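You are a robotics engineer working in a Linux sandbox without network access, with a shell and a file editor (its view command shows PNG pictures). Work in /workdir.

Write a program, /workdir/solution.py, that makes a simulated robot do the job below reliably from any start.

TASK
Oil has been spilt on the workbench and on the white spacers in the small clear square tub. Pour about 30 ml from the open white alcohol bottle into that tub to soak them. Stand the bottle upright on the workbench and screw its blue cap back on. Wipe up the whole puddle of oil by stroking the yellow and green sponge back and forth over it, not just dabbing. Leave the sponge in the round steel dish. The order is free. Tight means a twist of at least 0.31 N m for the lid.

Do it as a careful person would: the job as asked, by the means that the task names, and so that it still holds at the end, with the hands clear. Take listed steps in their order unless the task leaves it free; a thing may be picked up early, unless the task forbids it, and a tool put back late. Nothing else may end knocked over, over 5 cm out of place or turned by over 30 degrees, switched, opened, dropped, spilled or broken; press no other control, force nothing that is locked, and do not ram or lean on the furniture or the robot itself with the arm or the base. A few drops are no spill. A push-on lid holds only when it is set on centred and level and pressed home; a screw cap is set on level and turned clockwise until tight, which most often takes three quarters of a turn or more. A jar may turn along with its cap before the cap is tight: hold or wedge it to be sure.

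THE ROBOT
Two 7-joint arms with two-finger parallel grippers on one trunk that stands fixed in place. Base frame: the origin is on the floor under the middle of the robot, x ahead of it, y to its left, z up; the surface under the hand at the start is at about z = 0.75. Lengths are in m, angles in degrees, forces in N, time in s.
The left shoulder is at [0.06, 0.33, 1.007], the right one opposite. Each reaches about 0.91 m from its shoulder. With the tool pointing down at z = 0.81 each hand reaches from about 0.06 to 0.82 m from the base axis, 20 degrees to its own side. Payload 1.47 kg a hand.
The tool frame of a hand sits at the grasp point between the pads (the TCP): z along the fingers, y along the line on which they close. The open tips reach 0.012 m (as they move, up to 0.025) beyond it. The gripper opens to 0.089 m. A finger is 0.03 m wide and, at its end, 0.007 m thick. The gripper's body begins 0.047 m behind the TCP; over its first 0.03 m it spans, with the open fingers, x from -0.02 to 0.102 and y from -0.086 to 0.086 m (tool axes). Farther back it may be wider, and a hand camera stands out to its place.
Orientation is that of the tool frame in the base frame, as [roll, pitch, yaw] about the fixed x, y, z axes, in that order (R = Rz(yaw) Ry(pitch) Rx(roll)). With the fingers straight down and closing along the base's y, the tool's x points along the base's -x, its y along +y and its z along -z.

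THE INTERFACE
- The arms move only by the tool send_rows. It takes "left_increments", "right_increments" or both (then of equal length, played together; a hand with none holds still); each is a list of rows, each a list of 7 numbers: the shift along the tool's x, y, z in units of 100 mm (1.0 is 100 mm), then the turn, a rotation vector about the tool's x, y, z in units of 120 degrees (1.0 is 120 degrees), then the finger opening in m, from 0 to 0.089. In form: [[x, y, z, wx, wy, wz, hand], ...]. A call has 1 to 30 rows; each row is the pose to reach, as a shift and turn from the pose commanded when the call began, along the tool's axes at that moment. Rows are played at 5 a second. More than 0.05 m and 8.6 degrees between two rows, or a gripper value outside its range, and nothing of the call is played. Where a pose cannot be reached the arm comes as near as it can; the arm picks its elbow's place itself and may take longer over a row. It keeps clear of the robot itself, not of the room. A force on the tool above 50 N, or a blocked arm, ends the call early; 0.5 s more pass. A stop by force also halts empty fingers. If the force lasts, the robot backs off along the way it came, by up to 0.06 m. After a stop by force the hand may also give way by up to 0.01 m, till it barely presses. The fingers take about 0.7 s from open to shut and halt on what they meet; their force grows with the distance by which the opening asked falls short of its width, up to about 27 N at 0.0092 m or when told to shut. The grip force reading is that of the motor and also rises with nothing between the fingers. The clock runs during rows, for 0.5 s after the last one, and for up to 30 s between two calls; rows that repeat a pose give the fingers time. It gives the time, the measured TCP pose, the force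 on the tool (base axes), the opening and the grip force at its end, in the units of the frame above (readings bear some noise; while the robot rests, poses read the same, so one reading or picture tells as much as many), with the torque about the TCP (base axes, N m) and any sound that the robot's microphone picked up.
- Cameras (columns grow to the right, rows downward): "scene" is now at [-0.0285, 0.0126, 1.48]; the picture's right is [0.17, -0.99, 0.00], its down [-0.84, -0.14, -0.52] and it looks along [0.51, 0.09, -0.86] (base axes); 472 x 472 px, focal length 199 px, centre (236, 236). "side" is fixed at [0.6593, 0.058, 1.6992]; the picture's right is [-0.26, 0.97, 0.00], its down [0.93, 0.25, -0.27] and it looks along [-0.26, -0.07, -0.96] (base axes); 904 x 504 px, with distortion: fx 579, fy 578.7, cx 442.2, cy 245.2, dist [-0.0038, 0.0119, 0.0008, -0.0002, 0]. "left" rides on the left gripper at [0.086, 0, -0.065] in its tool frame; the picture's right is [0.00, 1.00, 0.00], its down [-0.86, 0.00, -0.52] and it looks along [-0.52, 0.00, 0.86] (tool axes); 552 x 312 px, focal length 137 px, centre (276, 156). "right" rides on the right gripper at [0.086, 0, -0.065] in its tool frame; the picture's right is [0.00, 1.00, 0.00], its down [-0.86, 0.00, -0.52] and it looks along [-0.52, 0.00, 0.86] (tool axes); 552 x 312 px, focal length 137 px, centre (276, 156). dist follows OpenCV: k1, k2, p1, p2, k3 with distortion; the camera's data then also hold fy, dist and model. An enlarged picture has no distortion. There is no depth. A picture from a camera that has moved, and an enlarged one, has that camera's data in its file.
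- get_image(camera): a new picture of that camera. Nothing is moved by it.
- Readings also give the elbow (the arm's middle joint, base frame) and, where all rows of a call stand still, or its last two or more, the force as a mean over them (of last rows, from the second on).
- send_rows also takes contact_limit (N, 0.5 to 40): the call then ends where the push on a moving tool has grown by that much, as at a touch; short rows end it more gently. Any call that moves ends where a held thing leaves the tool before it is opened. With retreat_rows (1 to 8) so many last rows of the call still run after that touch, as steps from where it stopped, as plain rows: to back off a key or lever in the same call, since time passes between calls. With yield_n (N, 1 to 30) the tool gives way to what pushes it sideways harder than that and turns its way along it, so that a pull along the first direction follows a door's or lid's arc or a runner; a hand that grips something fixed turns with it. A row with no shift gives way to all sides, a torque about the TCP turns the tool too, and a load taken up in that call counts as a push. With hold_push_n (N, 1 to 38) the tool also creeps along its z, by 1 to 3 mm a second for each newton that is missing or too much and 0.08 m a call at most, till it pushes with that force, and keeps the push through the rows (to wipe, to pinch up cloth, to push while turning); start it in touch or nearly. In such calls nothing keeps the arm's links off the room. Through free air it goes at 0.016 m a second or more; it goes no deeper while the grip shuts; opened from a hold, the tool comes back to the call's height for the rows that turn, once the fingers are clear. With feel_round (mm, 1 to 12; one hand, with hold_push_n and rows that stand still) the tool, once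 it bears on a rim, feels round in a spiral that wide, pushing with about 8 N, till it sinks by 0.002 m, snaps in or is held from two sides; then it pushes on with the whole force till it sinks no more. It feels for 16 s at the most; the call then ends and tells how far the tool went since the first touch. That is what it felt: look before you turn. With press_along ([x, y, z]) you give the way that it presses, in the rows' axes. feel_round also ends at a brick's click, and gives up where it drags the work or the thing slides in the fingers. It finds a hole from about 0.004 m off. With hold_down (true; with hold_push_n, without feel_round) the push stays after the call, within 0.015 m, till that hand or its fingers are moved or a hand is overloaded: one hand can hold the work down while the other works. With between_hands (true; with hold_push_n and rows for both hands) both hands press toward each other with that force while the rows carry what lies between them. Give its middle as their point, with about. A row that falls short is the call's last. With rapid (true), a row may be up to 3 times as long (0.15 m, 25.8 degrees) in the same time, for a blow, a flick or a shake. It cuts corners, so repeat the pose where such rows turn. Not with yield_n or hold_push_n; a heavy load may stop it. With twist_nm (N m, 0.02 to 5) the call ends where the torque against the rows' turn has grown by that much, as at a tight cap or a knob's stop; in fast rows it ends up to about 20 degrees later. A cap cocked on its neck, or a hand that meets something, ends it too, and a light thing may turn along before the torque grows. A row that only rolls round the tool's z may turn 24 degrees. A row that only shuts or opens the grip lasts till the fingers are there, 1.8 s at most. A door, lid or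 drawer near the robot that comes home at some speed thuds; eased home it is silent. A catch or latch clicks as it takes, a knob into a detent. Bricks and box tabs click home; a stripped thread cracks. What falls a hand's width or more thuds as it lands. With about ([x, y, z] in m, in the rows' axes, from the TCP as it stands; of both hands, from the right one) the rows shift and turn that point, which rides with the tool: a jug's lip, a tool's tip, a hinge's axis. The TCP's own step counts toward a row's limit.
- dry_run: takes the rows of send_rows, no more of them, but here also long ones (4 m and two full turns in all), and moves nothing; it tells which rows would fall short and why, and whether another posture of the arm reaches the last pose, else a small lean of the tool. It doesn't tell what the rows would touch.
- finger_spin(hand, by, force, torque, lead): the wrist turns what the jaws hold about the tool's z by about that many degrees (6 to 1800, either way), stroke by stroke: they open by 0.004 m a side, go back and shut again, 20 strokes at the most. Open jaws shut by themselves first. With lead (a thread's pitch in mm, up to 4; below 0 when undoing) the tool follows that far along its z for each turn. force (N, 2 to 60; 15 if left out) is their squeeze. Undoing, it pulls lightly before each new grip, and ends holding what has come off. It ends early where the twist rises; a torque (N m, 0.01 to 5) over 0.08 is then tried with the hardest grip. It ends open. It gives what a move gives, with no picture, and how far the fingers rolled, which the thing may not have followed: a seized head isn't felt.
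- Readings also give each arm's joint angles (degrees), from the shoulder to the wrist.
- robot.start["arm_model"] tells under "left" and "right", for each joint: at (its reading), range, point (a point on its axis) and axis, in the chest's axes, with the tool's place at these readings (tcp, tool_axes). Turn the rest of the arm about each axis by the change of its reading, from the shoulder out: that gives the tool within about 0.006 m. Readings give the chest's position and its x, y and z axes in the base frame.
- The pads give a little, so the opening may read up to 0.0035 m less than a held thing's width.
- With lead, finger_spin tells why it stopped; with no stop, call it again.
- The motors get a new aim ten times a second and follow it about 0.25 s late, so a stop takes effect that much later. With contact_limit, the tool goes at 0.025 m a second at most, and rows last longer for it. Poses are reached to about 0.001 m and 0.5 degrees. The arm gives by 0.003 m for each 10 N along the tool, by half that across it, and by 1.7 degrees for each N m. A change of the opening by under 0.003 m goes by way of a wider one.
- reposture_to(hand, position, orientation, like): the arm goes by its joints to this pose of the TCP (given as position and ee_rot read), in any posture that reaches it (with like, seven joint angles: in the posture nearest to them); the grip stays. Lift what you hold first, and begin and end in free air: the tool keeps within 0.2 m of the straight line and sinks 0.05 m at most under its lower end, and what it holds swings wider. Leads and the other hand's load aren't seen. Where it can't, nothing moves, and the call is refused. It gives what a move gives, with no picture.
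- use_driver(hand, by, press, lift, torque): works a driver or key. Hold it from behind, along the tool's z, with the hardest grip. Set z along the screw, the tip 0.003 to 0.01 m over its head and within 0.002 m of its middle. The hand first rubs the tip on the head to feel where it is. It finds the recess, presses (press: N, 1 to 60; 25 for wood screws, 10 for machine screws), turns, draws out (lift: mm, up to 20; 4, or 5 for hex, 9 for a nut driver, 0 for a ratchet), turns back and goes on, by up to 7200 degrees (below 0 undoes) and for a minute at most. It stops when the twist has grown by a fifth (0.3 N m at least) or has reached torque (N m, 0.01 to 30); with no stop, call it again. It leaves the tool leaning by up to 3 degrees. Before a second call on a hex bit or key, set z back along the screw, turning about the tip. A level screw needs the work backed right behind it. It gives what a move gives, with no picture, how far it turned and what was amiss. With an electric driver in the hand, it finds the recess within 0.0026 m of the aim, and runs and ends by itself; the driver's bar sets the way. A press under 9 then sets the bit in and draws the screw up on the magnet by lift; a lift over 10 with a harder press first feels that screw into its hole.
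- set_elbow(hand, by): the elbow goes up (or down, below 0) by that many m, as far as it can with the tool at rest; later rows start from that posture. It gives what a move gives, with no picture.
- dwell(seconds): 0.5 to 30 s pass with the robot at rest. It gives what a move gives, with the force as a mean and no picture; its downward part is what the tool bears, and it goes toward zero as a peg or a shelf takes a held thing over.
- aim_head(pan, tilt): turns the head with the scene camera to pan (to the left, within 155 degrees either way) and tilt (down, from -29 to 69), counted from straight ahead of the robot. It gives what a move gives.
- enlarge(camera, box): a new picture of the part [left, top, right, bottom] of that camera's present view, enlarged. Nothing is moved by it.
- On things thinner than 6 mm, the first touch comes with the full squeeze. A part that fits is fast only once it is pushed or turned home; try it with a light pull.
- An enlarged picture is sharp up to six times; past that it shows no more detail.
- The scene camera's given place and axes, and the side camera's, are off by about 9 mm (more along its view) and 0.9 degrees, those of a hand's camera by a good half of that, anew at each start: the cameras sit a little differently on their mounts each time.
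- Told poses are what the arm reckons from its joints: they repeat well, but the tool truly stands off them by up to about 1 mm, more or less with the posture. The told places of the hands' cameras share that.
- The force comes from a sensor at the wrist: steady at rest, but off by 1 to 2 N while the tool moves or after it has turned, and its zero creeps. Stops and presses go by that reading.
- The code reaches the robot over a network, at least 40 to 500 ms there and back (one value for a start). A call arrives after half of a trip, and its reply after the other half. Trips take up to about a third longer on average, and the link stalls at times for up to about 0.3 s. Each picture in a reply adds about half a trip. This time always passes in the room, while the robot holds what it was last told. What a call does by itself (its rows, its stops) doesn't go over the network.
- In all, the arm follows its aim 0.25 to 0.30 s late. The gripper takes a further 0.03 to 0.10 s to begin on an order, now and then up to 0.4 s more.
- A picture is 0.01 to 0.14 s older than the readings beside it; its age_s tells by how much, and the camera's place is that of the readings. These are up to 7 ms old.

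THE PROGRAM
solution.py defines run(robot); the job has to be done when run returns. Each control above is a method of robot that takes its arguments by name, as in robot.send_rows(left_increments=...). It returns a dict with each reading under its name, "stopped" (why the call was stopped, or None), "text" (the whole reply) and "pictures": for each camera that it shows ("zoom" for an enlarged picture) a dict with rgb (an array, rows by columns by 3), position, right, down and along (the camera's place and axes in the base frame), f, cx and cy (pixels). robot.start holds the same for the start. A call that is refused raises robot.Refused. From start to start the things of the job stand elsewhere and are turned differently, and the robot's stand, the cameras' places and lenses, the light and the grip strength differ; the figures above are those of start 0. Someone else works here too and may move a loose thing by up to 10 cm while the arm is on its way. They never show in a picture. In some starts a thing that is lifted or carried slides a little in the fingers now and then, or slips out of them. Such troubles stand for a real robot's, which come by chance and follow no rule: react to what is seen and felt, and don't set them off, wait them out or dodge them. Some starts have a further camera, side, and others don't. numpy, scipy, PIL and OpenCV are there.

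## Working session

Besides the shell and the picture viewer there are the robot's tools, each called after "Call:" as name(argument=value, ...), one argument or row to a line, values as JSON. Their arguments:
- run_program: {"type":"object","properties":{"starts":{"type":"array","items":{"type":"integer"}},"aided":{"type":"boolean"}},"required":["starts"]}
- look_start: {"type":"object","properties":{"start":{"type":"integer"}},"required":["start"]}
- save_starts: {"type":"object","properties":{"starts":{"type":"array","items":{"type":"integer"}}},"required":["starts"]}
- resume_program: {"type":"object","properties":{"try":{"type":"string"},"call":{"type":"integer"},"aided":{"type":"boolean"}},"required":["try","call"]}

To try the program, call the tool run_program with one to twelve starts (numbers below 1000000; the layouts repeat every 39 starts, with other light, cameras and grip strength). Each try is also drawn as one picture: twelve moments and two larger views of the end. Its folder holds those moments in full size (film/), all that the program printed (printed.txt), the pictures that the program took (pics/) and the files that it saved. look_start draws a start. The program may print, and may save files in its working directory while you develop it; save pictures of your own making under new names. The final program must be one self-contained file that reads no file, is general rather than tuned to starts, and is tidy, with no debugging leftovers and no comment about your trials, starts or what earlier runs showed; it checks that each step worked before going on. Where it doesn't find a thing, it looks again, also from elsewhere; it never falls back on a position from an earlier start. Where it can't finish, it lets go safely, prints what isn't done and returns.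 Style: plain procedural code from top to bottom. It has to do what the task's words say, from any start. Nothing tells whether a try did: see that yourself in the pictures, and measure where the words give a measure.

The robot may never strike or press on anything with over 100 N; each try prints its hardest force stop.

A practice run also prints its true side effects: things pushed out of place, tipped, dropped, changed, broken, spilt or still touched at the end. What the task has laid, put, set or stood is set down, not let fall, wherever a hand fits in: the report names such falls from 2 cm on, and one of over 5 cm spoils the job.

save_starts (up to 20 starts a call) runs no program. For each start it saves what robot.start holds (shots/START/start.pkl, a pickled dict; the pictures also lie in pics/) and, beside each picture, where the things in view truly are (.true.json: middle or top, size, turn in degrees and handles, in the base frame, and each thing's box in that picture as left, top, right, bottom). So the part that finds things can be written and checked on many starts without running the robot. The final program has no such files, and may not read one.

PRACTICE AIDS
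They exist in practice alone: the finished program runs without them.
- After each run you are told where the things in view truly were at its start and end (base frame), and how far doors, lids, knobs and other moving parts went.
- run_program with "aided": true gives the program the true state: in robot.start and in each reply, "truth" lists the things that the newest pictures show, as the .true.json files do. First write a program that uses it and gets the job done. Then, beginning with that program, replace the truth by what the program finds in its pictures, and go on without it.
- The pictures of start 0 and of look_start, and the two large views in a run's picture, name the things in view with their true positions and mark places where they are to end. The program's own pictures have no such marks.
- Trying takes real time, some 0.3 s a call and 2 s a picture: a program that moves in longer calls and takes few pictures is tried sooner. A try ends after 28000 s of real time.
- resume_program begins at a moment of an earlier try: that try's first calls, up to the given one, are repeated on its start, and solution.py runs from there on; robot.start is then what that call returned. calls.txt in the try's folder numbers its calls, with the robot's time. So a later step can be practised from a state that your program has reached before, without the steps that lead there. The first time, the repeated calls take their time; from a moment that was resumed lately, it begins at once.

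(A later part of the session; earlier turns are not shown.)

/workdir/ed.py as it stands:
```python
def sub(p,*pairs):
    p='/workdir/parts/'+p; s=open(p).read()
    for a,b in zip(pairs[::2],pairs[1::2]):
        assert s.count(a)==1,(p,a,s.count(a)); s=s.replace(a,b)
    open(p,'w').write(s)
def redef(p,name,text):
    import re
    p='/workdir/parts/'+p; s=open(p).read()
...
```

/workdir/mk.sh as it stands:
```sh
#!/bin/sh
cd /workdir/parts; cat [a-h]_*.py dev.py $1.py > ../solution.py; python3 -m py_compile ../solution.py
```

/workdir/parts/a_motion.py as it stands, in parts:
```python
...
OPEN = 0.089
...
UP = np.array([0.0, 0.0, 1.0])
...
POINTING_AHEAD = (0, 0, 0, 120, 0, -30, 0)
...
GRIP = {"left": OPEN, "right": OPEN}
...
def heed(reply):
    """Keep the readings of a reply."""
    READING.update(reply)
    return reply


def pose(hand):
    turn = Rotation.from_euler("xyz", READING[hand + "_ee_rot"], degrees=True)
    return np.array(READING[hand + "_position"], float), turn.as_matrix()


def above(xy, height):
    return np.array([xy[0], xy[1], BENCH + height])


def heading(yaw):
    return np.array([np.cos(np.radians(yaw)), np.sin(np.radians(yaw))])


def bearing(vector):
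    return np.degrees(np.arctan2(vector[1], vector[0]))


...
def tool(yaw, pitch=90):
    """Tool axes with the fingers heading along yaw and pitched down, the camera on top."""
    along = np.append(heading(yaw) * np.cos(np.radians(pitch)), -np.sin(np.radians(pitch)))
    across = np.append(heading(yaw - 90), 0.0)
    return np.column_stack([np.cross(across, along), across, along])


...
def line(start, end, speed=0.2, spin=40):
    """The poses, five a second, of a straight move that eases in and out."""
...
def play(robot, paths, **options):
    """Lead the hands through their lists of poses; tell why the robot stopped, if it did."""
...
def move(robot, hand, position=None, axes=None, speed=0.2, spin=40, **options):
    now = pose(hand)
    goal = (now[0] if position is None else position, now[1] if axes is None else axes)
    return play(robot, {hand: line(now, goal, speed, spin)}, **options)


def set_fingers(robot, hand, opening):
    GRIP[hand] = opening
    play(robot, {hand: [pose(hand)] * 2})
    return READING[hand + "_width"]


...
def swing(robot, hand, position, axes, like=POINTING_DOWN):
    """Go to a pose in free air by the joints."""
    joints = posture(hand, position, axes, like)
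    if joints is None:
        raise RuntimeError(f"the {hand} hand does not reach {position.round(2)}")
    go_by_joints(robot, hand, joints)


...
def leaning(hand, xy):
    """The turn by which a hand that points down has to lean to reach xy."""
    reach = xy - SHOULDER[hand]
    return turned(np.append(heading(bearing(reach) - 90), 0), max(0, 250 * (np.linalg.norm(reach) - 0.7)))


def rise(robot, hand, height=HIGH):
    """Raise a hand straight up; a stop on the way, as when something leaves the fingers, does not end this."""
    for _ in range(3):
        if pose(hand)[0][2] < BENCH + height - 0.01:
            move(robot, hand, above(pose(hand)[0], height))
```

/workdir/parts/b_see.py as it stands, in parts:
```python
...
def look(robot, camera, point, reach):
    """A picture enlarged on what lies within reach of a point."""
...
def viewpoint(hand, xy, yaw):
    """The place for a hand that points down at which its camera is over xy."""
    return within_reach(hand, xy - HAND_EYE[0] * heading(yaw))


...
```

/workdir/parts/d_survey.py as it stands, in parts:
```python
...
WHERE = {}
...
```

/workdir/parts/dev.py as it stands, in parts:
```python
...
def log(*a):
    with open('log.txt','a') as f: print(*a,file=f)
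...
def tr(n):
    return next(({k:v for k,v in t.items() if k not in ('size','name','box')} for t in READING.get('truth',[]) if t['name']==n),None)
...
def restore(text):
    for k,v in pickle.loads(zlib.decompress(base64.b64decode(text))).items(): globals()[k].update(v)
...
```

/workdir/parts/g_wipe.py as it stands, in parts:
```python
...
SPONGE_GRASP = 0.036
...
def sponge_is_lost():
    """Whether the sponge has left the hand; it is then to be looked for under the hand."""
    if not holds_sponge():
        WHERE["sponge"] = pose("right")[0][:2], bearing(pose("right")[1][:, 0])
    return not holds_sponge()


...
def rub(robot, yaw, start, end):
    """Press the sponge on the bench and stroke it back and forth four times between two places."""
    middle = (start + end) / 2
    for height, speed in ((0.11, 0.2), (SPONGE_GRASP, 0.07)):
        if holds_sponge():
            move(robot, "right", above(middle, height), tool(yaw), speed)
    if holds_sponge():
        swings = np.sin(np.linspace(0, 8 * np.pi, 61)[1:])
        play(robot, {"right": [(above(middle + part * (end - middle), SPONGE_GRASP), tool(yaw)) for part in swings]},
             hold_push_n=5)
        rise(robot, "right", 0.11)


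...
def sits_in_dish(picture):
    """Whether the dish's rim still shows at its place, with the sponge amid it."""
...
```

```bash
cd /workdir && cat parts/b_see.py parts/c_find.py parts/d_survey.py
```

```text
# ---------------------------------------------------------------- seeing

HAND_EYE = np.array([0.086, 0.0, -0.065])
HAND_VIEW = np.array([[0.0, -0.857, -0.516], [1.0, 0.0, 0.0], [0.0, -0.516, 0.857]])
TINTS = np.array([[1 / 3, 1 / 3, 1 / 3], [-1, 0, 1], [-0.5, 1, -0.5]]).T
LIGHT, BLUE, GREEN = range(3)
LENS = {}
WOOD = {"left": np.zeros(3), "right": np.zeros(3), "scene": np.zeros(3)}
MOUNT = {"left": np.zeros(6), "right": np.zeros(6), "scene": np.zeros(6)}


def remounted(picture, error):
    """The picture with its camera shifted and turned by error, given in the camera's axes."""
    axes = np.column_stack([picture["right"], picture["down"], picture["along"]])
    return dict(picture, eye=np.array(picture["position"]) + axes @ error[:3],
                axes=axes @ Rotation.from_rotvec(error[3:]).as_matrix())


def project(picture, points):
    local = (points - picture["eye"]) @ picture["axes"]
    return local[..., :2] / np.maximum(local[..., 2:], 1e-4) * picture["f"] + [picture["cx"] - 0.5, picture["cy"] - 0.5]


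def unproject(picture, pixels, height):
    """Where the rays through these pixels meet the level at this height over the bench."""
    local = (pixels - np.array([picture["cx"] - 0.5, picture["cy"] - 0.5])) / picture["f"]
    rays = local @ picture["axes"][:, :2].T + picture["axes"][:, 2]
    return picture["eye"][:2] + rays[..., :2] * (BENCH + height - picture["eye"][2]) / rays[..., 2:]


def look(robot, camera, point, reach):
    """A picture enlarged on what lies within reach of a point."""
    lens = LENS[camera]
    if camera != "scene":
        position, axes = pose(camera)
        lens = dict(lens, eye=position + axes @ HAND_EYE, axes=axes @ HAND_VIEW)
    size = np.array(lens["rgb"].shape[1::-1])
    depth = (point - lens["eye"]) @ lens["axes"][:, 2]
    span = np.round(size * np.clip(2 * reach * lens["f"] / (depth * size[1]), 1 / 6, 1))
    corner = np.round(np.clip(project(lens, point) - span / 2, 0, size - span))
    picture = robot.enlarge(camera=camera, box=[int(v) for v in (*corner, *(corner + span))])["pictures"]["zoom"]
    return remounted(dict(picture, camera=camera), MOUNT[camera])


def viewpoint(hand, xy, yaw):
    """The place for a hand that points down at which its camera is over xy."""
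    return within_reach(hand, xy - HAND_EYE[0] * heading(yaw))


def grid(centre, reach, step):
    """The x, y of the cells of a map round centre."""
    reach = np.broadcast_to(reach, 2)
    spans = [centre[i] + step * np.arange(-round(reach[i] / step), round(reach[i] / step) + 1) for i in (0, 1)]
    return np.dstack(np.meshgrid(*spans, indexing="ij"))


def raised(xy, height):
    return np.concatenate([xy, np.broadcast_to(BENCH + height, xy.shape[:-1])[..., None]], axis=-1)


def sample(image, pixels):
    """The image at these pixels; not a number outside it."""
    flat = pixels.reshape(pixels.shape[0], -1, 2).astype(np.float32)
    values = cv2.remap(image.astype(np.float32), flat, None, cv2.INTER_LINEAR, borderValue=[np.nan] * 4)
    return values.reshape(pixels.shape[:-1] + image.shape[2:])


def tints(picture, xy, height=0.0):
    """How much lighter, bluer and greener than the bench's wood the picture is at these places."""
    return np.log(sample(picture["rgb"], project(picture, raised(xy, height))) + 4) @ TINTS - WOOD[picture["camera"]]


def blur(image, sigma):
    """Gaussian blur that leaves out what is not a number."""
    known = np.isfinite(image)
    weight = cv2.GaussianBlur(known.astype(np.float32), (0, 0), sigma)
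    return cv2.GaussianBlur(np.where(known, image, 0).astype(np.float32), (0, 0), sigma) / np.maximum(weight, 1e-6)


def grain_matches(first, second, cells):
    """Pixels of two pictures that show the same bits of the bench's grain."""
    half, search = 24, 32
    maps = [tints(picture, cells)[..., LIGHT] for picture in (first, second)]
    grain = [np.clip(blur(m, 0.8) - blur(m, 3), -0.06, 0.06) * np.isfinite(m) for m in maps]
    shared = ndimage.minimum_filter(np.isfinite(maps[0] + maps[1]), 2 * half)
    step = cells[1, 1] - cells[0, 0]
    pairs = []
    for i in range(half + search, cells.shape[0] - half - search, 2 * half):
        for j in range(half + search, cells.shape[1] - half - search, 2 * half):
            if not shared[i, j]:
                continue
            wide = half + search
            fit = cv2.matchTemplate(grain[1][i - wide:i + wide, j - wide:j + wide],
                                    grain[0][i - half:i + half, j - half:j + half], cv2.TM_CCOEFF_NORMED)
            a, b = np.unravel_index(fit.argmax(), fit.shape)
            if fit[a, b] > 0.55 and 0 < a < 2 * search and 0 < b < 2 * search:
                before, after = np.array([fit[a - 1, b], fit[a, b - 1]]), np.array([fit[a + 1, b], fit[a, b + 1]])
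                peak = np.array([a, b]) - search + 0.5 * (after - before) / (2 * fit[a, b] - before - after + 1e-9)
                pairs.append([cells[i, j], cells[i, j] + peak * step])
    pairs = raised(np.reshape(pairs, (-1, 2, 2)), 0.0)
    return project(first, pairs[:, 0]), project(second, pairs[:, 1])


def fit_mounts(views, cells):
    """Find how each camera sits on its mount, so that all pictures agree on the bench's grain."""
    def mounted(errors):
        return [remounted(view, errors.reshape(3, 6)[list(MOUNT).index(view["camera"])]) for view in views]

    def misfit(errors):
        pictures = mounted(errors)
        gaps = [unproject(pictures[a], first, 0) - unproject(pictures[b], second, 0) for a, b, first, second in matches]
        return np.append(np.vstack(gaps) / [0.0005, 0.001], errors / np.tile([0.006] * 3 + [0.01] * 3, 3))

    errors = np.concatenate(list(MOUNT.values()))
    for _ in range(2):
        pictures = mounted(errors)
        matches = [(a, b, *grain_matches(pictures[a], pictures[b], cells)) for a in range(len(views)) for b in range(a)]
        for loss in ("soft_l1", "cauchy"):
            errors = least_squares(misfit, errors, loss=loss, x_scale=0.01).x
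    MOUNT.update(zip(MOUNT, errors.reshape(3, 6)))
    for camera in MOUNT:
        colours = [sample(blur(views[n]["rgb"], 5), pixels) for a, b, *pair in matches for n, pixels in zip((a, b), pair)
                   if views[n]["camera"] == camera and len(pixels)]
        WOOD[camera] = np.nanmedian(np.log(np.vstack(colours) + 4) @ TINTS, axis=0)
    gaps = np.linalg.norm(misfit(errors)[:-18].reshape(-1, 2), axis=1)
    return (gaps < 2).sum(), len(gaps), np.median(gaps)


# ---------------------------------------------------------------- finding things

# Each thing's outlines, the top one first: height, half length, half width, corner radius.
OUTLINES = {"cap": [(0.016, 0.0147, 0.0147, 0.0147)],
            "bottle": [(0.148, 0.011, 0.011, 0.011)],
            "tub": [(0.041, 0.033, 0.033, 0.009), (0.001, 0.031, 0.031, 0.006)],
            "sponge": [(0.032, 0.0465, 0.0315, 0.006)],
            "dish": [(0.029, 0.0525, 0.0525, 0.0525)]}
SYMMETRY = {"cap": 1, "bottle": 1, "tub": 90, "sponge": 180, "dish": 1}
LEAST_FIT = {"cap": 0.6, "bottle": 0.56, "tub": 0.38, "sponge": 0.5, "dish": 0.37}


def outside(outline, offsets, yaw):
    """How far points at these offsets from a thing's middle lie outside its outline."""
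    _, length, width, corner = outline
    over = np.abs(offsets @ turned(UP, yaw)[:2, :2]) - [length - corner, width - corner]
    return np.linalg.norm(np.maximum(over, 0), axis=-1) + np.minimum(over.max(axis=-1), 0) - corner


def edge_directions(image, faint):
    """Each edge's direction as a complex number of twice its angle, near unit length where the edge is clear."""
    slope = cv2.Sobel(image, -1, 0, 1) / 8 + 1j * cv2.Sobel(image, -1, 1, 0) / 8
    slope = np.nan_to_num(slope).reshape(image.shape[:2] + (-1,))
    return (slope ** 2).sum(axis=2) / ((np.abs(slope) ** 2).sum(axis=2) + faint ** 2)


def outline_fits(name, picture, cells, yaws):
    """For the thing at each cell: how well the picture's edges run along its outlines, and at which of the yaws."""
    step = cells[1, 0, 0] - cells[0, 0, 0]
    fits = np.zeros((len(yaws),) + cells.shape[:2], np.float32)
    for outline in OUTLINES[name]:
        view = cv2.GaussianBlur(tints(picture, cells, outline[0]) * [1, 2, 2], (0, 0), 0.8)
        edges = edge_directions(view, 25 * step).astype(np.complex64)
        offsets = grid((0, 0), np.hypot(outline[1], outline[2]) + 0.004, step)
        for fit, yaw in zip(fits, yaws):
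            distance = outside(outline, offsets, yaw)
            weight = np.exp(-0.5 * (distance / 0.001) ** 2)
            wanted = edge_directions(distance, 1e-6) * weight / weight.sum() / len(OUTLINES[name])
            for part in (np.real, np.imag):
                fit += cv2.filter2D(part(edges), -1, part(wanted), borderType=cv2.BORDER_CONSTANT)
    return fits.max(axis=0), np.take(yaws, fits.argmax(axis=0))


def outline_places(name, picture, cells, yaws):
    """The places (fit, xy, yaw) where the thing's outlines fit, the best first."""
    fit, yaw = outline_fits(name, picture, cells, yaws)
    peaks = np.argwhere((fit == ndimage.maximum_filter(fit, 9)) & (fit > 0.85 * LEAST_FIT[name]))
    return sorted(((fit[i, j], cells[i, j], yaw[i, j]) for i, j in peaks), key=lambda place: -place[0])


def ring(xy, radius):
    return xy + radius * heading(np.arange(0, 360, 10)).T


def looks_right(name, picture, xy, yaw):
    """Whether the colours at a place are those of the thing."""
    outline = OUTLINES[name][0]
    cells = grid(xy, outline[1] + 0.025, 0.0015)
    distance = outside(outline, cells - xy, yaw)
    least, inner = np.nanpercentile(tints(picture, cells[distance < -0.002], outline[0]), [12, 50], axis=0)
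    outer = np.nanmedian(tints(picture, cells[abs(distance - 0.018) < 0.006], outline[0]), axis=0)
    grey = 0.01 < inner[BLUE] < 0.26 and abs(inner[GREEN]) < 0.08
    if name == "cap":
        return least[BLUE] > 0.28 and inner[BLUE] > outer[BLUE] + 0.2 and inner[GREEN] < 0.2
    if name == "sponge":
        return least[GREEN] > 0.2 and outer[GREEN] < 0.1
    if name == "bottle":
        collar = np.max([tints(picture, ring(xy, 0.0135), h)[:, BLUE] for h in np.arange(0.127, 0.139, 0.002)], axis=0)
        shoulder = np.nanmedian(tints(picture, ring(xy, 0.021), 0.11), axis=0)
        return grey and np.nanpercentile(collar, 70) > shoulder[BLUE] + 0.1 and shoulder[LIGHT] > 0
    if name == "tub":
        floor = tints(picture, cells[distance < -0.008], 0.016)[:, LIGHT]
        spacers = np.nanpercentile(floor, 96) - np.nanmedian(floor)
        return grey and inner[BLUE] > outer[BLUE] + 0.03 and spacers > 0.15
    return grey and inner[LIGHT] > -0.3 and least[BLUE] > -0.03


def spot(name, picture, centre, reach):
    """The place (fit, xy, yaw) of the thing in a picture, within reach of centre, or None."""
    for _, xy, yaw in outline_places(name, picture, grid(centre, reach + 0.05, 0.001), np.arange(0, SYMMETRY[name], 5))[:30]:
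        if looks_right(name, picture, xy, yaw):
            yaws = yaw + np.arange(-3, 4) if SYMMETRY[name] > 1 else [0]
            for place in outline_places(name, picture, grid(xy, 0.07, 0.0004), yaws):
                if place[0] > LEAST_FIT[name] and np.linalg.norm(place[1] - xy) < 0.004:
                    return place
    return None


def bench_map(views, cells):
    """The tints of the bench's surface, as most of the pictures see it."""
    return np.nanmedian([tints(view, cells) for view in views], axis=0)


def bare_wood(surface):
    """The cells of the largest stretch of bench on which nothing stands."""
    smooth = blur(surface, 1.5)
    wood = (np.abs(smooth + [0.1, 0.04, 0.005]) < [0.6, 0.125, 0.027]).all(axis=2) & np.isfinite(surface[..., 0])
    labels, _ = ndimage.label(ndimage.binary_opening(ndimage.binary_closing(wood), iterations=4))
    return labels == 1 + np.bincount(labels.ravel(), minlength=2)[1:].argmax()


def oil_patch(surface, bare):
    """The cells of the largest olive patch amid bare wood."""
    smooth = blur(surface, 1.2) - blur(np.where(bare[..., None], surface, np.nan), 20)
    olive = (smooth[..., GREEN] > 0.025) & (smooth[..., GREEN] < 0.15) & (np.abs(smooth[..., BLUE] + 0.1) < 0.15)
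    labels, count = ndimage.label(ndimage.binary_closing(ndimage.binary_opening(olive, iterations=2), iterations=5))
    patches = [ndimage.binary_fill_holes(labels == n + 1) for n in range(count)]
    patches = [p for p in patches if bare[ndimage.binary_dilation(p, iterations=8) & ~p].mean() > 0.5]
    return max(patches, key=np.sum, default=np.zeros_like(bare))


# ---------------------------------------------------------------- knowing where things are

WHERE = {}
BENCH_MAP = {}
SOLIDS = dict(OUTLINES, bottle=[(0.152, 0.016, 0.016, 0.016), (0.115, 0.027, 0.027, 0.027)])


def rest_pose(hand):
    return above((0.53, 0.24 * SIDE[hand]), 0.35), tool(0, 80)


def park(robot, hand):
    """Raise the hand over everything on the bench and take it out of the head camera's way."""
    rise(robot, hand)
    if np.linalg.norm(pose(hand)[0] - rest_pose(hand)[0]) > 0.01:
        swing(robot, hand, *rest_pose(hand))


def overview(robot):
    """Pictures of the bench's front part from the head and from the parked hands."""
    return ([look(robot, "scene", above((0.57, y), 0.03), 0.27) for y in (0.36, 0.03, -0.3)]
            + [look(robot, hand, above((0.57, 0.24 * SIDE[hand]), 0), 0.28) for hand in SIDE])


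def search(name, views):
    """Note the thing's best place in these pictures; tell whether there is one."""
    middles = [unproject(view, np.array(view["rgb"].shape[1::-1]) / 2, 0.03) for view in views]
    places = [place for place in (spot(name, view, middle, 0.25) for view, middle in zip(views, middles)) if place]
    if places:
        WHERE[name] = max(places, key=lambda place: place[0])[1:]
    return bool(places)


def fresh_views(robot):
    """New overviews, one after the other, with the free hands' cameras at different places."""
    free = [hand for hand in SIDE if GRIP[hand] > 0.05]
    for hand in free:
        park(robot, hand)
    for shift in ((0, 0, 0), (0.08, 0.08, -0.04), (-0.08, -0.1, -0.04)):
        for hand in free:
            move(robot, hand, rest_pose(hand)[0] + shift)
        yield overview(robot)


def locate(robot, name):
    """The place (xy, yaw) of a thing, which is looked for all over the bench if it is not known."""
    if name not in WHERE and not any(search(name, views) for views in fresh_views(robot)):
        raise RuntimeError(f"the {name} is nowhere to be seen")
    return WHERE[name]


def has_moved(robot, name, *cameras):
    """Look at a thing again and note its place; tell whether it was not where it was taken to be."""
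    xy, (height, size, _, _) = WHERE[name][0], OUTLINES[name][0]
    for camera in cameras + ("scene",):
        for reach in (0.02, 0.13):
            place = spot(name, look(robot, camera, above(xy, height), size + reach + 0.025), xy, reach)
            if place:
                WHERE[name] = place[1:]
                return np.linalg.norm(place[1] - xy) > 0.008
    del WHERE[name]
    locate(robot, name)
    return True


def survey(robot):
    """Calibrate the cameras on the bench's grain, then map the bench and find all the things."""
    heed(robot.aim_head(pan=0, tilt=52))
    LENS.update(robot.start["pictures"], scene=remounted(robot.get_image(camera="scene")["pictures"]["scene"], np.zeros(6)))
    for hand in ("right", "left"):
        swing(robot, hand, above(rest_pose(hand)[0], 0.27), tool(-70))
    views = [look(robot, hand, above(pose(hand)[0], 0), 0.2) for hand in SIDE]
    play(robot, {hand: line(pose(hand), (pose(hand)[0], pose(hand)[1] @ turned(UP, -140)), spin=90) for hand in SIDE})
    views += [look(robot, hand, above(pose(hand)[0], 0), 0.2) for hand in SIDE]
    play(robot, {hand: line(pose(hand), rest_pose(hand)) for hand in SIDE})
    views = overview(robot) + views
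    fit_mounts(views, grid((0.55, 0), (0.3, 0.6), 0.0012))
    views = [remounted(view, MOUNT[view["camera"]]) for view in views]

    cells = grid((0.55, 0.06), (0.27, 0.64), 0.002)
    surface = bench_map(views, cells)
    bare = bare_wood(surface)
    BENCH_MAP.update(cells=cells, bare=bare, oil=cells[oil_patch(surface, bare)], wall=cells[bare][:, 1].max() + 0.02)
    for name in OUTLINES:
        if not search(name, views[:5]):
            search(name, views[5:])


def box_points(low, high):
    return np.stack(np.meshgrid(*np.linspace(low, high, 5).T), axis=-1).reshape(-1, 3)


def hand_points(position, axes, opening):
    """Points that fill the fingers, the gripper's body, its camera and the wrist."""
    half = opening / 2
    boxes = [box_points((-0.015, -half - 0.014, -0.03), (0.015, half + 0.014, 0.025)),
             box_points((-0.025, -half - 0.042, -0.12), (0.025, half + 0.042, -0.03)),
             box_points((0.03, -0.023, -0.1), (0.11, 0.023, -0.055)),
             box_points((-0.05, -0.045, -0.28), (0.05, 0.045, -0.085))]
    return position + np.vstack(boxes) @ axes.T


def clearance(points, *ignored):
    """The least gap between these points and the wall or the things on the bench."""
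    gaps = [np.maximum(outside(solid, points[:, :2] - xy, yaw), points[:, 2] - BENCH - solid[0]).min()
            for name, (xy, yaw) in WHERE.items() if name not in ignored for solid in SOLIDS[name]]
    return min(gaps + [BENCH_MAP["wall"] - points[:, 1].max()])


def carry(robot, hand, name, xy, axes):
    """Take a thing toward xy without lifting it higher, as far as the way is clear; tell whether that is all the way."""
    way = line(pose(hand), (np.append(xy, pose(hand)[0][2]), axes), speed=0.12)
    clear = list(takewhile(lambda step: clearance(hand_points(*step, 0.04), name) > 0.04, way))
    play(robot, {hand: clear})
    return len(clear) == len(way)
```

```bash
cd /workdir && cat parts/e_pour.py parts/f_cap.py; cat ed.py mkr.py lg.py ev.py
```

```text
# ---------------------------------------------------------------- pouring

POUR_ML = 30
ML_PER_DEGREE = 8
TUB_WIDTH, TUB_FLOOR = 0.059, 0.005
SAFE_TILT, FIRST_TILT, LAST_TILT, TILT_STEP = 58, 76, 102, 1.2
BOTTLE_HEIGHT = 0.148
GRASP_HEIGHT = 0.08
GRASP_PITCH = 35
CARRY_HEIGHT = GRASP_HEIGHT + 0.11
BERTH = {"tub": 0.075, "cap": 0.085, "sponge": 0.13, "dish": 0.12}
LIP = tool(0, GRASP_PITCH).T @ [0.011, 0, BOTTLE_HEIGHT - GRASP_HEIGHT]


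def side_grasp(xy):
    """Axes of the left hand for a bottle standing at xy; the nearer it is, the more they come from the side."""
    reach, hand_length, least_wrist = np.linalg.norm(xy - SHOULDER["left"]), 0.246, 0.23
    slant = np.degrees(np.arccos(min(1, (reach ** 2 + hand_length ** 2 - least_wrist ** 2) / (2 * reach * hand_length))))
    return tool(bearing(xy - SHOULDER["left"]) + max(20, slant), GRASP_PITCH)


def holds_bottle():
    return 0.048 < READING["left_width"] < 0.058


def release_bottle(robot):
    """Lower the bottle till it stands, even where it hangs by its neck; then let go and rise."""
    xy = pose("left")[0][:2]
    if holds_bottle():
        move(robot, "left", above(xy, GRASP_HEIGHT + 0.03), speed=0.08)
    if 0.01 < READING["left_width"] < 0.06:
        move(robot, "left", above(xy, GRASP_HEIGHT - 0.008), speed=0.012, contact_limit=3)
    WHERE["bottle"] = xy, 0
    set_fingers(robot, "left", OPEN)
    rise(robot, "left")


def pick_bottle(robot):
    """Take the bottle round its body with the left hand and lift it."""
    for _ in range(8):
        xy = locate(robot, "bottle")[0]
        swing(robot, "left", above(xy, HIGH), side_grasp(xy), POINTING_AHEAD)
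        GRIP["left"] = OPEN
        move(robot, "left", above(xy, GRASP_HEIGHT + 0.115))
        if has_moved(robot, "bottle", "left"):
            rise(robot, "left")
            continue
        xy = WHERE["bottle"][0]
        if not move(robot, "left", above(xy, GRASP_HEIGHT), side_grasp(xy), contact_limit=5):
            set_fingers(robot, "left", 0)
            if holds_bottle():
                move(robot, "left", above(xy, CARRY_HEIGHT), side_grasp(xy), speed=0.06)
            if holds_bottle():
                return
        release_bottle(robot)
    raise RuntimeError("the bottle could not be picked up")


def pouring_pose(tilt, lift=0.0):
    """The left hand's pose with the bottle tipped forward and its lip over the tub."""
    axes = tool(0, GRASP_PITCH + tilt)
    cos, sin = heading(tilt)
    height = 0.016 * sin + max(0.05 + 0.045 * cos, np.interp(tilt, (60, 75), (0.056, 0.028)) + BOTTLE_HEIGHT * cos)
    return above(WHERE["tub"][0] + [0.002, 0], height + lift) - axes @ LIP, axes


def tip(robot, tilts):
    """Lead the bottle through these tilts, five a second; tell whether that went unhindered."""
    return not play(robot, {"left": [pouring_pose(tilt) for tilt in tilts]}) and holds_bottle()


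def watch_tub(robot):
    """Bring the right hand's camera low beside the tub; the farther off that is, the more in line with the arm."""
    reach = WHERE["tub"][0] - SHOULDER["right"]
    yaw = np.interp(np.linalg.norm(reach), (0.75, 1.03), (75, bearing(reach) + 5))
    beside = WHERE["tub"][0] - max(0.24, np.linalg.norm(reach) - 0.82) * heading(yaw + 5)
    swing(robot, "right", above(beside, 0.16), tool(yaw, 30), POINTING_AHEAD)
    move(robot, "right", above(beside, 0.07), tool(yaw, 30))


def gauge(picture):
    """The millilitres in the tub, from the height of the dark line at the liquid's surface; None if the tub has gone."""
    view = blur(np.log(picture["rgb"] + 4.0) @ TINTS, 0.8)
    pale, dark = view @ [0.25, 0.5, 1], view @ [-0.25, 0.5, 1]
    xy, yaw = WHERE["tub"]
    normals = np.repeat(heading(yaw + np.arange(0, 360, 90)).T, 40, axis=0)
    walls = xy + TUB_WIDTH / 2 * (normals + np.tile(np.linspace(-1, 1, 40), 4)[:, None] * normals[:, ::-1] * [-1, 1])
    facing = ((picture["eye"][:2] - walls) * normals).sum(axis=1) > 0.05
    shifts = grid((0, 0), 14, 1).reshape(-1, 1, 2)

    def round_walls(image, level, shift, outward=0.0):
        return sample(image, project(picture, raised(walls + outward * normals, level)) + shift)

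    def contrast(image, level, most):
        inner, outer = (round_walls(image, level, shifts, outward) for outward in (-0.0009, 0.0009))
        return np.clip(np.nan_to_num(inner - outer), -most, most)

    levels = np.arange(TUB_FLOOR, 0.026, 0.0003)
    foot = contrast(pale, 0.0015, 0.15)[:, facing].mean(axis=1)
    surface = np.array([contrast(dark, level, 0.08).mean(axis=1) for level in levels])
    i, j = np.unravel_index((surface + 0.5 * foot).argmax(), surface.shape)
    levels = levels[i] + np.arange(-0.002, 0.002, 0.0001)
    level = max(levels, key=lambda level: np.nanmean(round_walls(dark, level, shifts[j])[facing]))
    log('  gauge %.1f %.3f %.3f' % (1e6 * TUB_WIDTH ** 2 * (level - TUB_FLOOR), surface[i, j], foot[j]), shifts[j])
    if foot[j] < 0.07:
        return None
    return 1e6 * TUB_WIDTH ** 2 * (level - TUB_FLOOR) if surface[i, j] > 0.028 else 0


def pour_in_spurts(robot):
    """Tip the bottle for a second at a time, as far as the layer in the tub still calls for; give its last measure."""
    rest, tilt, poured = SAFE_TILT, FIRST_TILT, 0
    while poured < POUR_ML - 2.5 and tilt < LAST_TILT:
        spurt = tilt - np.r_[4.5, 3, 1.8, 0.7, np.zeros(6), 1.5, 3.5, 5, 6, 6, 6]
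        unhindered = tip(robot, np.r_[np.arange(rest + 1, tilt - 6, 2), spurt])
        rest = tilt - 6
        amount = gauge(look(robot, "right", above(WHERE["tub"][0], 0.02), 0.05)) if unhindered else None
        log('POUR tilt %.1f' % tilt, amount)
        if amount is None:
            return None
        gain, poured = np.clip(amount - poured, 0, TILT_STEP * ML_PER_DEGREE), max(amount, poured)
        tilt += min(TILT_STEP, (gain + 1.6 * (POUR_ML - poured - gain)) / ML_PER_DEGREE)
    return poured


def pour(robot):
    """Pour into the tub, wherever it is by then; give the millilitres, or None where the grip on the bottle failed."""
    for _ in range(5):
        swing(robot, "left", *pouring_pose(SAFE_TILT, 0.07))
        if not holds_bottle():
            return None
        move(robot, "left", *pouring_pose(SAFE_TILT))
        if has_moved(robot, "tub", "left"):
            rise(robot, "left", CARRY_HEIGHT)
            continue
        watch_tub(robot)
        poured = None if has_moved(robot, "tub", "left") else pour_in_spurts(robot)
        stop_pouring(robot)
        if poured is not None or not holds_bottle():
            return poured
    raise RuntimeError("the tub does not stay where it is seen")


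def stop_pouring(robot):
    """Lift the bottle, tipping it back, and take the watching hand away."""
    move(robot, "left", above(pose("left")[0], CARRY_HEIGHT), tool(0, GRASP_PITCH + SAFE_TILT), speed=0.06)
    park(robot, "right")


def holding_pose(xy, slant, back=0.0):
    """The right hand's pose round a bottle at xy, its camera underneath, or so far back on its way there."""
    yaw = bearing(xy - SHOULDER["right"]) + slant
    return above(xy - (0.005 + back) * heading(yaw), 0.069 + 0.4 * back), tool(yaw, 30) @ turned(UP, 180)


def holding_room(xy):
    """The best (clearance, slant) for the right hand's way to a bottle at xy."""
    def room(slant):
        points = np.vstack([hand_points(*holding_pose(xy, slant, back), OPEN) for back in (0, 0.045)])
        return min(0.025, clearance(points, "bottle", "cap")) - 1e-4 * abs(slant + 15)
    reach = np.linalg.norm(xy - SHOULDER["right"])
    return max([(room(slant), slant) for slant in (-15, 0, 15) if 0.61 - slant / 300 < reach < 0.85], default=(-1, 0))


def standing_place():
    """A free place for the bottle where both hands reach it and where it is in the way of nothing."""
    cells, bare = BENCH_MAP["cells"], BENCH_MAP["bare"]
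    free = 0.002 * ndimage.distance_transform_edt(bare | (np.linalg.norm(cells - WHERE["bottle"][0], axis=2) < 0.04))
    places = []
    for xy, room in zip(cells[::6, ::6].reshape(-1, 2), free[::6, ::6].ravel()):
        left, right = (np.linalg.norm(xy - SHOULDER[hand]) for hand in SIDE)
        if room < 0.035 or not 0.6 < right < 0.83 or not 0.32 < left < HOVER_REACH - 0.02:
            continue
        gaps = [np.linalg.norm(xy - WHERE[name][0]) - gap for name, gap in BERTH.items() if name in WHERE]
        gaps += [room - 0.03, holding_room(xy)[0] + 0.005, np.linalg.norm(BENCH_MAP["oil"] - xy, axis=1).min(initial=1) - 0.105]
        places.append((min(gaps) - 0.03 * abs(right - 0.72) - 0.03 * abs(left - 0.48), *xy))
    return np.array(max(places)[1:]) if places else WHERE["bottle"][0]


def stand_bottle(robot):
    """Bring the bottle upright to a free place on the bench and leave it there."""
    if READING["left_width"] > 0.01:
        xy = standing_place()
        swing(robot, "left", above(xy, CARRY_HEIGHT), side_grasp(xy), POINTING_AHEAD)
    release_bottle(robot)


def soak_spacers(robot):
    """Pour the alcohol into the tub and stand the bottle on the bench."""
    locate(robot, "tub")
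    for _ in range(3):
        pick_bottle(robot)
        poured = pour(robot)
        stand_bottle(robot)
        if poured is not None:
            if abs(poured - POUR_ML) > 0.25 * POUR_ML:
                raise RuntimeError(f"the tub shows {poured:.0f} ml")
            return
    raise RuntimeError("the bottle keeps sliding out of the hand")


# ---------------------------------------------------------------- capping

TIGHT = 0.31
CAP_GRASP = 0.028
CAP_OPENING = 0.055
ON_RIM = BOTTLE_HEIGHT + CAP_GRASP
SEATED = ON_RIM - 0.005


def holds_cap():
    return 0.025 < READING["left_width"] < 0.033


def cap_yaw(xy):
    """A yaw that gives the left hand room over the cap, with the wrist wound back as far as may be."""
    return max(bearing(xy - SHOULDER["left"]) + np.arange(150, -151, -15),
               key=lambda yaw: min(0.04, clearance(hand_points(above(xy, CAP_GRASP), tool(yaw), CAP_OPENING), "cap")))


def pick_cap(robot):
    """Take the cap from above with the left hand and lift it."""
    for _ in range(8):
        xy = locate(robot, "cap")[0]
        yaw = cap_yaw(xy)
        hover(robot, "left", xy, yaw)
        GRIP["left"] = CAP_OPENING
        move(robot, "left", above(xy, CAP_GRASP + 0.04))
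        if has_moved(robot, "cap", "left"):
            continue
        xy = WHERE["cap"][0]
        if not move(robot, "left", above(xy, CAP_GRASP), tool(yaw), contact_limit=5):
            set_fingers(robot, "left", 0)
            move(robot, "left", above(xy, CAP_GRASP + 0.04), tool(yaw), speed=0.06)
            if holds_cap():
                return
    raise RuntimeError("the cap could not be picked up")


def lay_cap_down(robot):
    """Put the cap back where it lay, if the left hand holds it."""
    if not holds_cap():
        return
    hover(robot, "left", WHERE["cap"][0], cap_yaw(WHERE["cap"][0]))
    move(robot, "left", above(WHERE["cap"][0], CAP_GRASP + 0.02))
    move(robot, "left", above(WHERE["cap"][0], CAP_GRASP - 0.002), speed=0.012, contact_limit=3)
    set_fingers(robot, "left", CAP_OPENING)
    rise(robot, "left")


def find_mouth(robot):
    """Hold the cap over the bottle's mouth, the wrist wound back for screwing."""
    for _ in range(5):
        xy = locate(robot, "bottle")[0]
        hover(robot, "left", xy, bearing(xy - SHOULDER["left"]) + 155, ON_RIM + 0.055)
        if not holds_cap() or not has_moved(robot, "bottle", "left"):
            return
    raise RuntimeError("the bottle does not stay where it is seen")


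def is_hemmed_in(xy):
    return holding_room(xy)[0] < -0.01 or np.linalg.norm(xy - SHOULDER["left"]) > HOVER_REACH


def steady_bottle(robot):
    """Take hold of the standing bottle with the right hand; tell whether that worked."""
    xy = WHERE["bottle"][0]
    slant = holding_room(xy)[1]
    position, axes = holding_pose(xy, slant, 0.1)
    swing(robot, "right", position + 0.07 * UP - 0.03 * axes[:, 2], axes, CAMERA_UNDERNEATH)
    move(robot, "right", position, axes)
    move(robot, "right", *holding_pose(xy, slant, 0.05))
    if has_moved(robot, "bottle", "left") or move(robot, "right", *holding_pose(xy, slant), contact_limit=4):
        return False
    return 0.048 < set_fingers(robot, "right", 0) < 0.058


def free_bottle(robot):
    """Open the right hand, draw it back along its fingers and park it."""
    set_fingers(robot, "right", OPEN)
    position, axes = pose("right")
    move(robot, "right", position - 0.1 * axes[:, 2], speed=0.12)
    park(robot, "right")


def seat_cap(robot):
    """Set the cap level on the neck; tell whether it sank over the rim."""
    has_moved(robot, "bottle", "left")
    xy, axes = WHERE["bottle"][0], tool(bearing(pose("left")[1][:, 0]))
    move(robot, "left", above(xy, ON_RIM + 0.012), axes, speed=0.08)
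    move(robot, "left", above(xy, ON_RIM - 0.012), axes, speed=0.008, contact_limit=3)
    if holds_cap() and pose("left")[0][2] > BENCH + SEATED:
        play(robot, {"left": [pose("left")] * 10}, hold_push_n=8, feel_round=4)
    return holds_cap() and pose("left")[0][2] < BENCH + SEATED


def roll_cap(robot, angles, **options):
    position, axes = pose("left")
    return play(robot, {"left": [(position, axes @ turned(UP, angle)) for angle in angles]}, **options)


def screw_cap(robot):
    """Turn the seated cap clockwise till it is tight and let it go; undo one that jams early, for it is cocked."""
    turns = 0
    for _ in range(5):
        wrist, slack = READING["left_joint angles"][6], READING["left_ft_torque"][2]
        stopped = roll_cap(robot, np.arange(6, wrist + 150, 6), hold_push_n=5, twist_nm=1.2 * TIGHT)
        turns += (wrist - READING["left_joint angles"][6]) / 360
        if stopped and turns < 0.3:
            roll_cap(robot, np.arange(-6, -360 * turns - 15, -6))
            return False
        for _ in range(8):
            if stopped and READING["left_ft_torque"][2] - slack < 1.5 * TIGHT:
                roll_cap(robot, [1.5, 1.5])
        twist = READING["left_ft_torque"][2]
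        set_fingers(robot, "left", CAP_OPENING)
        log('TWIST %.2f turns %.2f' % (twist - READING["left_ft_torque"][2], turns))
        if twist - READING["left_ft_torque"][2] > 1.25 * TIGHT:
            return True
        roll_cap(robot, np.arange(-20, READING["left_joint angles"][6] - 150, -20))
        set_fingers(robot, "left", 0)
    set_fingers(robot, "left", CAP_OPENING)
    raise RuntimeError("the cap does not come tight")


def looks_capped(robot):
    xy, top = WHERE["bottle"][0], SOLIDS["bottle"][0][0]
    return np.nanmedian(tints(look(robot, "left", above(xy, top), 0.05), ring(xy, 0.007), top)[:, BLUE]) > 0.28


def cap_bottle(robot):
    """Screw the cap on with the left hand while the right one holds the bottle."""
    for _ in range(6):
        if is_hemmed_in(locate(robot, "bottle")[0]):
            lay_cap_down(robot)
            pick_bottle(robot)
            stand_bottle(robot)
        if not holds_cap():
            pick_cap(robot)
            carry(robot, "left", "cap", WHERE["bottle"][0], pose("left")[1])
        find_mouth(robot)
        if not holds_cap() or is_hemmed_in(WHERE["bottle"][0]):
            continue
        steady = steady_bottle(robot)
        tight = steady and seat_cap(robot) and screw_cap(robot)
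        rise(robot, "left")
        free_bottle(robot)
        if tight and looks_capped(robot):
            del WHERE["cap"]
            park(robot, "left")
            return
        if steady:
            lay_cap_down(robot)
    raise RuntimeError("the cap could not be set on the bottle")
def sub(p,*pairs):
    p='/workdir/parts/'+p; s=open(p).read()
    for a,b in zip(pairs[::2],pairs[1::2]):
        assert s.count(a)==1,(p,a,s.count(a)); s=s.replace(a,b)
    open(p,'w').write(s)
def redef(p,name,text):
    import re
    p='/workdir/parts/'+p; s=open(p).read()
    a=s.index('def '+name+'('); m=re.search(r'\n\n\n',s[a:]); b=a+m.start()+1 if m else len(s)
    open(p,'w').write(s[:a]+text.strip('\n')+'\n'+s[b:])
import sys,zlib,base64,subprocess
# mkr.py script statefile : dev build with a saved state
subprocess.run(['./mk.sh',sys.argv[1]])
open('solution.py','a').write('\nSTATE=%r\n'%base64.b64encode(zlib.compress(open(sys.argv[2],'rb').read())).decode())
import sys,re
a,b=int(sys.argv[2]),int(sys.argv[3]); n=0
for l in open(sys.argv[1]+'/log.txt'):
    m=re.match(r'#(\d+)',l)
    if m: n=int(m[1])
    if a<=n<=b and 'dwell' not in l and ('enlarge' not in l or len(sys.argv)>4):
        l=re.sub(r'(\d\.\d{3})\d+',r'\1',l.rstrip()) if len(sys.argv)<5 else l.rstrip()
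        print(l.replace(', ',' ').replace('send_ ','').replace('array','').replace('np.int64','').replace('[0.','[.').replace(' 0.',' .').replace("'",'')[:230])
# events per run: things seen away from their true start place, slips
from data import *
import re,sys
for d in sys.argv[1:]:
    if not os.path.exists(d+'/log.txt'): continue
    try: n=startno(d)%39
    except: continue
    T=truth(n); out=[]; done=set(); c=0
    for l in open(d+'/log.txt'):
        m=re.match(r'#(\d+)',l)
        if m: c=int(m[1])
        m=re.match(r'== pick_(\w+)',l)
        if m: done.add(m[1])
        m=re.match(r'  spot (\w+) (\w+) (\S+) \S+ \[(.*)\]',l)
        if m and m[1] not in done:
            e=np.array(m[4].split(),float)-T[NAMES[m[1]]]['centre'][:2]
            if np.linalg.norm(e)>0.012: out.append(f'#{c} {m[1]} {m[2]} off {e.round(3)}')
        if re.match(r'  spot .* None',l): out.append(f'#{c}'+l.rstrip()[6:])
        if 'left the tool' in l or 'thud' in l or 'crack' in l: out.append(f'#{c} SLIP/THUD')
        if 'blocked' in l or 'short' in l or 'above 50' in l: out.append(f'#{c} '+l[-120:].strip())
    print(d,'; '.join(out)[:600])
```

```bash
cd /workdir && cp -r parts parts_v2 && python3 - <<'E'
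from ed import *
redef('g_wipe.py','wedge_sponge','''
def wedge_sponge(robot, xy, yaw):
    """Squeeze the sponge, rock it down into the dish, which is a little too small for it, and tuck its ends in."""
    lean = leaning("right", xy)

    def over_dish(height, rock=0, ahead=0):
        return above(xy + ahead * heading(yaw), 0) + lean @ (height * UP), lean @ tool(yaw, 90 + rock)

    move(robot, "right", *over_dish(0.09))
    set_fingers(robot, "right", 0.028)
    if sponge_is_lost():
        return
    rocking = zip(np.linspace(0.065, SPONGE_GRASP, 40), 12 * np.sin(np.linspace(0, 8 * np.pi, 40)))
    play(robot, {"right": [over_dish(0.08), over_dish(0.07)] + [over_dish(*step) for step in rocking]})
    set_fingers(robot, "right", 0.072)
    WHERE["sponge"] = xy, yaw
    move(robot, "right", *over_dish(0.11))
    set_fingers(robot, "right", 0.03)
    for end in (-1, 1):
        move(robot, "right", *over_dish(0.08, ahead=0.028 * end), speed=0.1)
        tuck = line(over_dish(0.07, ahead=0.028 * end), over_dish(0.05, ahead=0.016 * end), speed=0.02)
        play(robot, {"right": tuck + tuck[::-1] + [pose("right")]})
    move(robot, "right", *over_dish(0.12))
    GRIP["right"] = OPEN
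''')
E
cat > parts/s8.py <<'E'
def main(robot):
    restore(STATE); heed(robot.start); GRIP['right']=0.028
    xy=pose('right')[0][:2]; yaw=bearing(pose('right')[1][:,0])
    swing(robot,'left',above(xy+0.27*heading(130),0.2),tool(-50,35),POINTING_AHEAD)
    move(robot,'left',above(xy+0.2*heading(150),0.07),tool(-30,35))
    k=[0]
    def shot():
        cv2.imwrite('side%d.png'%k[0],look(robot,'left',above(xy,0.04),0.06)['rgb'][...,::-1]); k[0]+=1
        heed(robot.get_image(camera='left')); log('TRUE',tr('sponge'),tr('steel parts dish'))
    p0=globals()['play']
    def p1(r,paths,**o):
        s=p0(r,paths,**o)
        if len(paths['right'])>8 or (len(paths['right'])==2 and GRIP['right']==0.03 and k[0]<2): shot()
        return s
    globals()['play']=p1
    WHERE['dish']=xy,0
    wedge_sponge(robot,xy,yaw)
    move(robot, "right", above(viewpoint('right',xy,yaw), 0.16), tool(yaw))
    print(sits_in_dish(look(robot, "right", above(xy, 0.03), 0.08)))
E
python3 mkr.py s8 $(ls runs/026_start216/state1??.pkl | tail -1); ls runs/026_start216/*.pkl; grep -n TRUE runs/027*/log.txt | cut -c1-260; python3 lg.py runs/027* 0 100 | grep -v TRUE | cut -c1-150
```

```text
runs/026_start216/mount.pkl
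runs/026_start216/state123.pkl
runs/026_start216/state15.pkl
runs/026_start216/state64.pkl
runs/026_start216/state96.pkl
7:TRUE {'centre': [0.592, -0.167, 0.776], 'corners': [[0.639, -0.182, 0.786], [0.599, -0.12, 0.783], [0.546, -0.15, 0.781], [0.587, -0.216, 0.776]], 'top_z': 0.796} {'centre': [0.59, -0.169, 0.765], 'yaw': -90.0, 'tilt': 0, 'foot_top_z': [0.75, 0.779]}
13:TRUE {'centre': [0.591, -0.167, 0.785], 'corners': [[0.64, -0.188, 0.789], [0.593, -0.115, 0.793], [0.541, -0.147, 0.798], [0.591, -0.222, 0.787]], 'top_z': 0.806} {'centre': [0.59, -0.169, 0.765], 'yaw': -90.0, 'tilt': 0, 'foot_top_z': [0.75, 0.779]}
19:TRUE {'centre': [0.596, -0.172, 0.775], 'corners': [[0.64, -0.188, 0.788], [0.6, -0.123, 0.777], [0.549, -0.153, 0.774], [0.594, -0.223, 0.788]], 'top_z': 0.794} {'centre': [0.59, -0.17, 0.765], 'yaw': -90.0, 'tilt': 0, 'foot_top_z': [0.75, 0.779]}
23:TRUE {'centre': [0.596, -0.18, 0.781], 'corners': [[0.644, -0.203, 0.791], [0.599, -0.126, 0.789], [0.547, -0.159, 0.786], [0.594, -0.234, 0.791]], 'top_z': 0.8} {'centre': [0.595, -0.18, 0.765], 'yaw': -93.0, 'tilt': 0, 'foot_top_z': [0.75, 0.779]}
29:TRUE {'centre': [0.595, -0.175, 0.774], 'corners': [[0.641, -0.193, 0.787], [0.598, -0.125, 0.787], [0.549, -0.156, 0.786], [0.592, -0.226, 0.776]], 'top_z': 0.792} {'centre': [0.595, -0.18, 0.765], 'yaw': -93.0, 'tilt': 0, 'foot_top_z': [0.75, 0.779]}
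33:TRUE {'centre': [0.585, -0.166, 0.78], 'corners': [[0.634, -0.186, 0.787], [0.587, -0.113, 0.791], [0.537, -0.143, 0.79], [0.583, -0.22, 0.787]], 'top_z': 0.799} {'centre': [0.585, -0.167, 0.765], 'yaw': -94.0, 'tilt': 0, 'foot_top_z': [0.75, 0.779]}
#1 repos  t 296.6 L [.415 .036 .95] [-180 -55 -50] F [-0.4 1.3 .2] Mz -0.18 w 55.7 .0 q [39 -7 -16 160 -41 -31 18]
#2  t 298.4 L [.416 -0.069 .819] [179 -55 -30] F [.1 1.7 .5] Mz -0.3 w 55.7 .0 q [61 31 2 141 36 -49 -5]
#3  t 305.0 R [.590 -0.166 .799] [-180 -11 -58] F [-1.8 1.7 8.1] Mz .01 w 31.4 12.1 q [27 27 -8 110 -11 39 87]
#4  t 308.1 R [.592 -0.167 .794] [-180 0 -58] F [-0.8 -0.4 13.0] Mz .0 w 31.7 13.7 q [18 29 -1 108 0 42 74]
#6 get_image {camera: left}
#7  t 310.9 R [.593 -0.166 .798] [-179 0 -58] F [.0 .1 -0.2] Mz .01 w 72.3 .1 q [18 28 -1 108 1 42 74]
#8  t 312.1 R [.587 -0.174 .847] [179 0 -59] F [-0.2 .2 -0.2] Mz .0 w 72.3 .0 q [18 23 -2 106 1 51 74]
#9  t 314.0 R [.586 -0.174 .847] [179 0 -58] F [.0 .1 -0.1] Mz -0.01 w 30.4 .1 q [18 23 -2 106 1 50 74]
#11 get_image {camera: left}
#12  t 315.3 R [.574 -0.144 .85] [180 0 -59] F [.2 .0 -0.2] Mz .01 w 30.4 .1 q [21 22 -1 107 0 50 78]
#13  t 316.9 R [.574 -0.144 .816] [-180 0 -58] F [.3 .0 4.0] Mz .02 w 30.4 .3 q [20 25 -1 109 1 45 77]
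#14  t 319.7 R [.583 -0.154 .806] [-180 0 -58] F [-3.5 5.0 12.0] Mz -0.01 w 30.7 1.6 q [19 27 -1 108 0 43 75]
#16 get_image {camera: left}
#17  t 321.3 R [.583 -0.165 .842] [179 0 -58] F [-0.1 .0 -0.1] Mz .0 w 30.1 .0 q [19 23 -2 107 0 49 75]
#19 get_image {camera: left}
#20  t 322.7 R [.605 -0.196 .849] [180 0 -58] F [-0.1 .1 .1] Mz .02 w 30.1 .1 q [16 24 -3 103 1 51 71]
#21  t 324.3 R [.605 -0.195 .817] [-180 0 -58] F [-0.7 .3 3.1] Mz .01 w 30.1 .2 q [16 27 -2 105 1 46 70]
#22  t 326.5 R [.602 -0.184 .807] [-179 0 -59] F [2.6 -5.0 12.3] Mz .02 w 30.4 .9 q [17 28 -2 106 1 44 73]
#24 get_image {camera: left}
#25  t 328.1 R [.591 -0.176 .841] [180 0 -58] F [.1 .1 .2] Mz .0 w 30.1 .1 q [18 24 -2 106 1 50 73]
#27 get_image {camera: left}
```

```bash
cd /workdir && python3 - <<'E'
from ed import *
sub('g_wipe.py','''    move(robot, "right", *over_dish(0.11))
    set_fingers(robot, "right", 0.03)''','''    rise(robot, "right", 0.11)
    set_fingers(robot, "right", 0.03)''')
E
python3 mkr.py s8 runs/026_start216/state123.pkl
```

```text
(no output)
```

Call:
resume_program(
  try="026_start216",
  call=125,
  aided=true,
)

```text
start 216: the program ran to its end; ended at 331 s after 25 calls; force stops 0; side effects: none; picture: runs/028_start216/film.png
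truly, at the start (base frame, m): alcohol bottle middle [0.48, 0.1, 0.824], turned -90.0 degrees; small tub middle [0.48, 0.22, 0.771], turned -90.0 degrees; workbench top [0.72, -0.15, 0.75], turned -90.0 degrees; sponge middle [0.46, -0.2, 0.766]; steel parts dish middle [0.59, -0.17, 0.765], turned -90.0 degrees; nylon spacer middle [0.468, 0.208, 0.76], turned -90.0 degrees; nylon spacer middle [0.468, 0.232, 0.76], turned -90.0 degrees; nylon spacer middle [0.482, 0.22, 0.76], turned -90.0 degrees; lid middle [0.41, 0.04, 0.758], turned -90.0 degrees; bench scale tare button middle [0.624, 0.08, 0.769], slid to -0.0 (shut 0.0, open 0.002); pack checker middle [0.666, 0.272, 0.769], turned -90.0 degrees; wire offcut middle [0.664, -0.226, 0.751], turned -33.0 degrees; wire offcut middle [0.635, -0.31, 0.751], turned -69.0 degrees; bench scale middle [0.71, 0.135, 0.759], turned -90.0 degrees; green motor driver board middle [0.7, -0.305, 0.775], turned -90.0 degrees; board holder middle [0.7, -0.305, 0.763], turned -90.0 degrees
truly, at the end (base frame, m): alcohol bottle middle [0.496, 0.369, 0.824], turned -55.0 degrees; small tub middle [0.48, 0.22, 0.771], turned -90.0 degrees; workbench top [0.72, -0.15, 0.75], turned -90.0 degrees; sponge middle [0.591, -0.167, 0.78]; steel parts dish middle [0.59, -0.169, 0.765], turned -90.0 degrees; iron cord middle [0.717, -0.06, 0.757]; bench scale tare button middle [0.624, 0.08, 0.769], slid to -0.0 (shut 0.0, open 0.002); soldering iron middle [0.821, -0.17, 0.792], turned -90.0 degrees; nylon spacer middle [0.468, 0.208, 0.76], turned -90.0 degrees; green motor driver board middle [0.7, -0.305, 0.775], turned -90.0 degrees; board holder middle [0.7, -0.305, 0.763], turned -90.0 degrees; iron stand middle [0.81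, -0.17, 0.779], turned -90.0 degrees; wire offcut middle [0.774, -0.239, 0.751], turned -19.0 degrees; nylon spacer middle [0.468, 0.232, 0.76], turned -90.0 degrees; bench scale middle [0.71, 0.135, 0.759], turned -90.0 degrees; sprung jaw of the board holder middle [0.7, -0.343, 0.769], slid to 0.0038 (shut 0.0, open 0.014)
truly, parts that move: bench scale tare button slides from 0 (shut) to 2 (open) mm: -0 at the start, -0 to -0 on the way, -0 at the end; sprung jaw of the board holder slides from 0 (shut) to 14 (open) mm: 3.8 at the start, 3.8 to 3.8 on the way, 3.8 at the end
True
```

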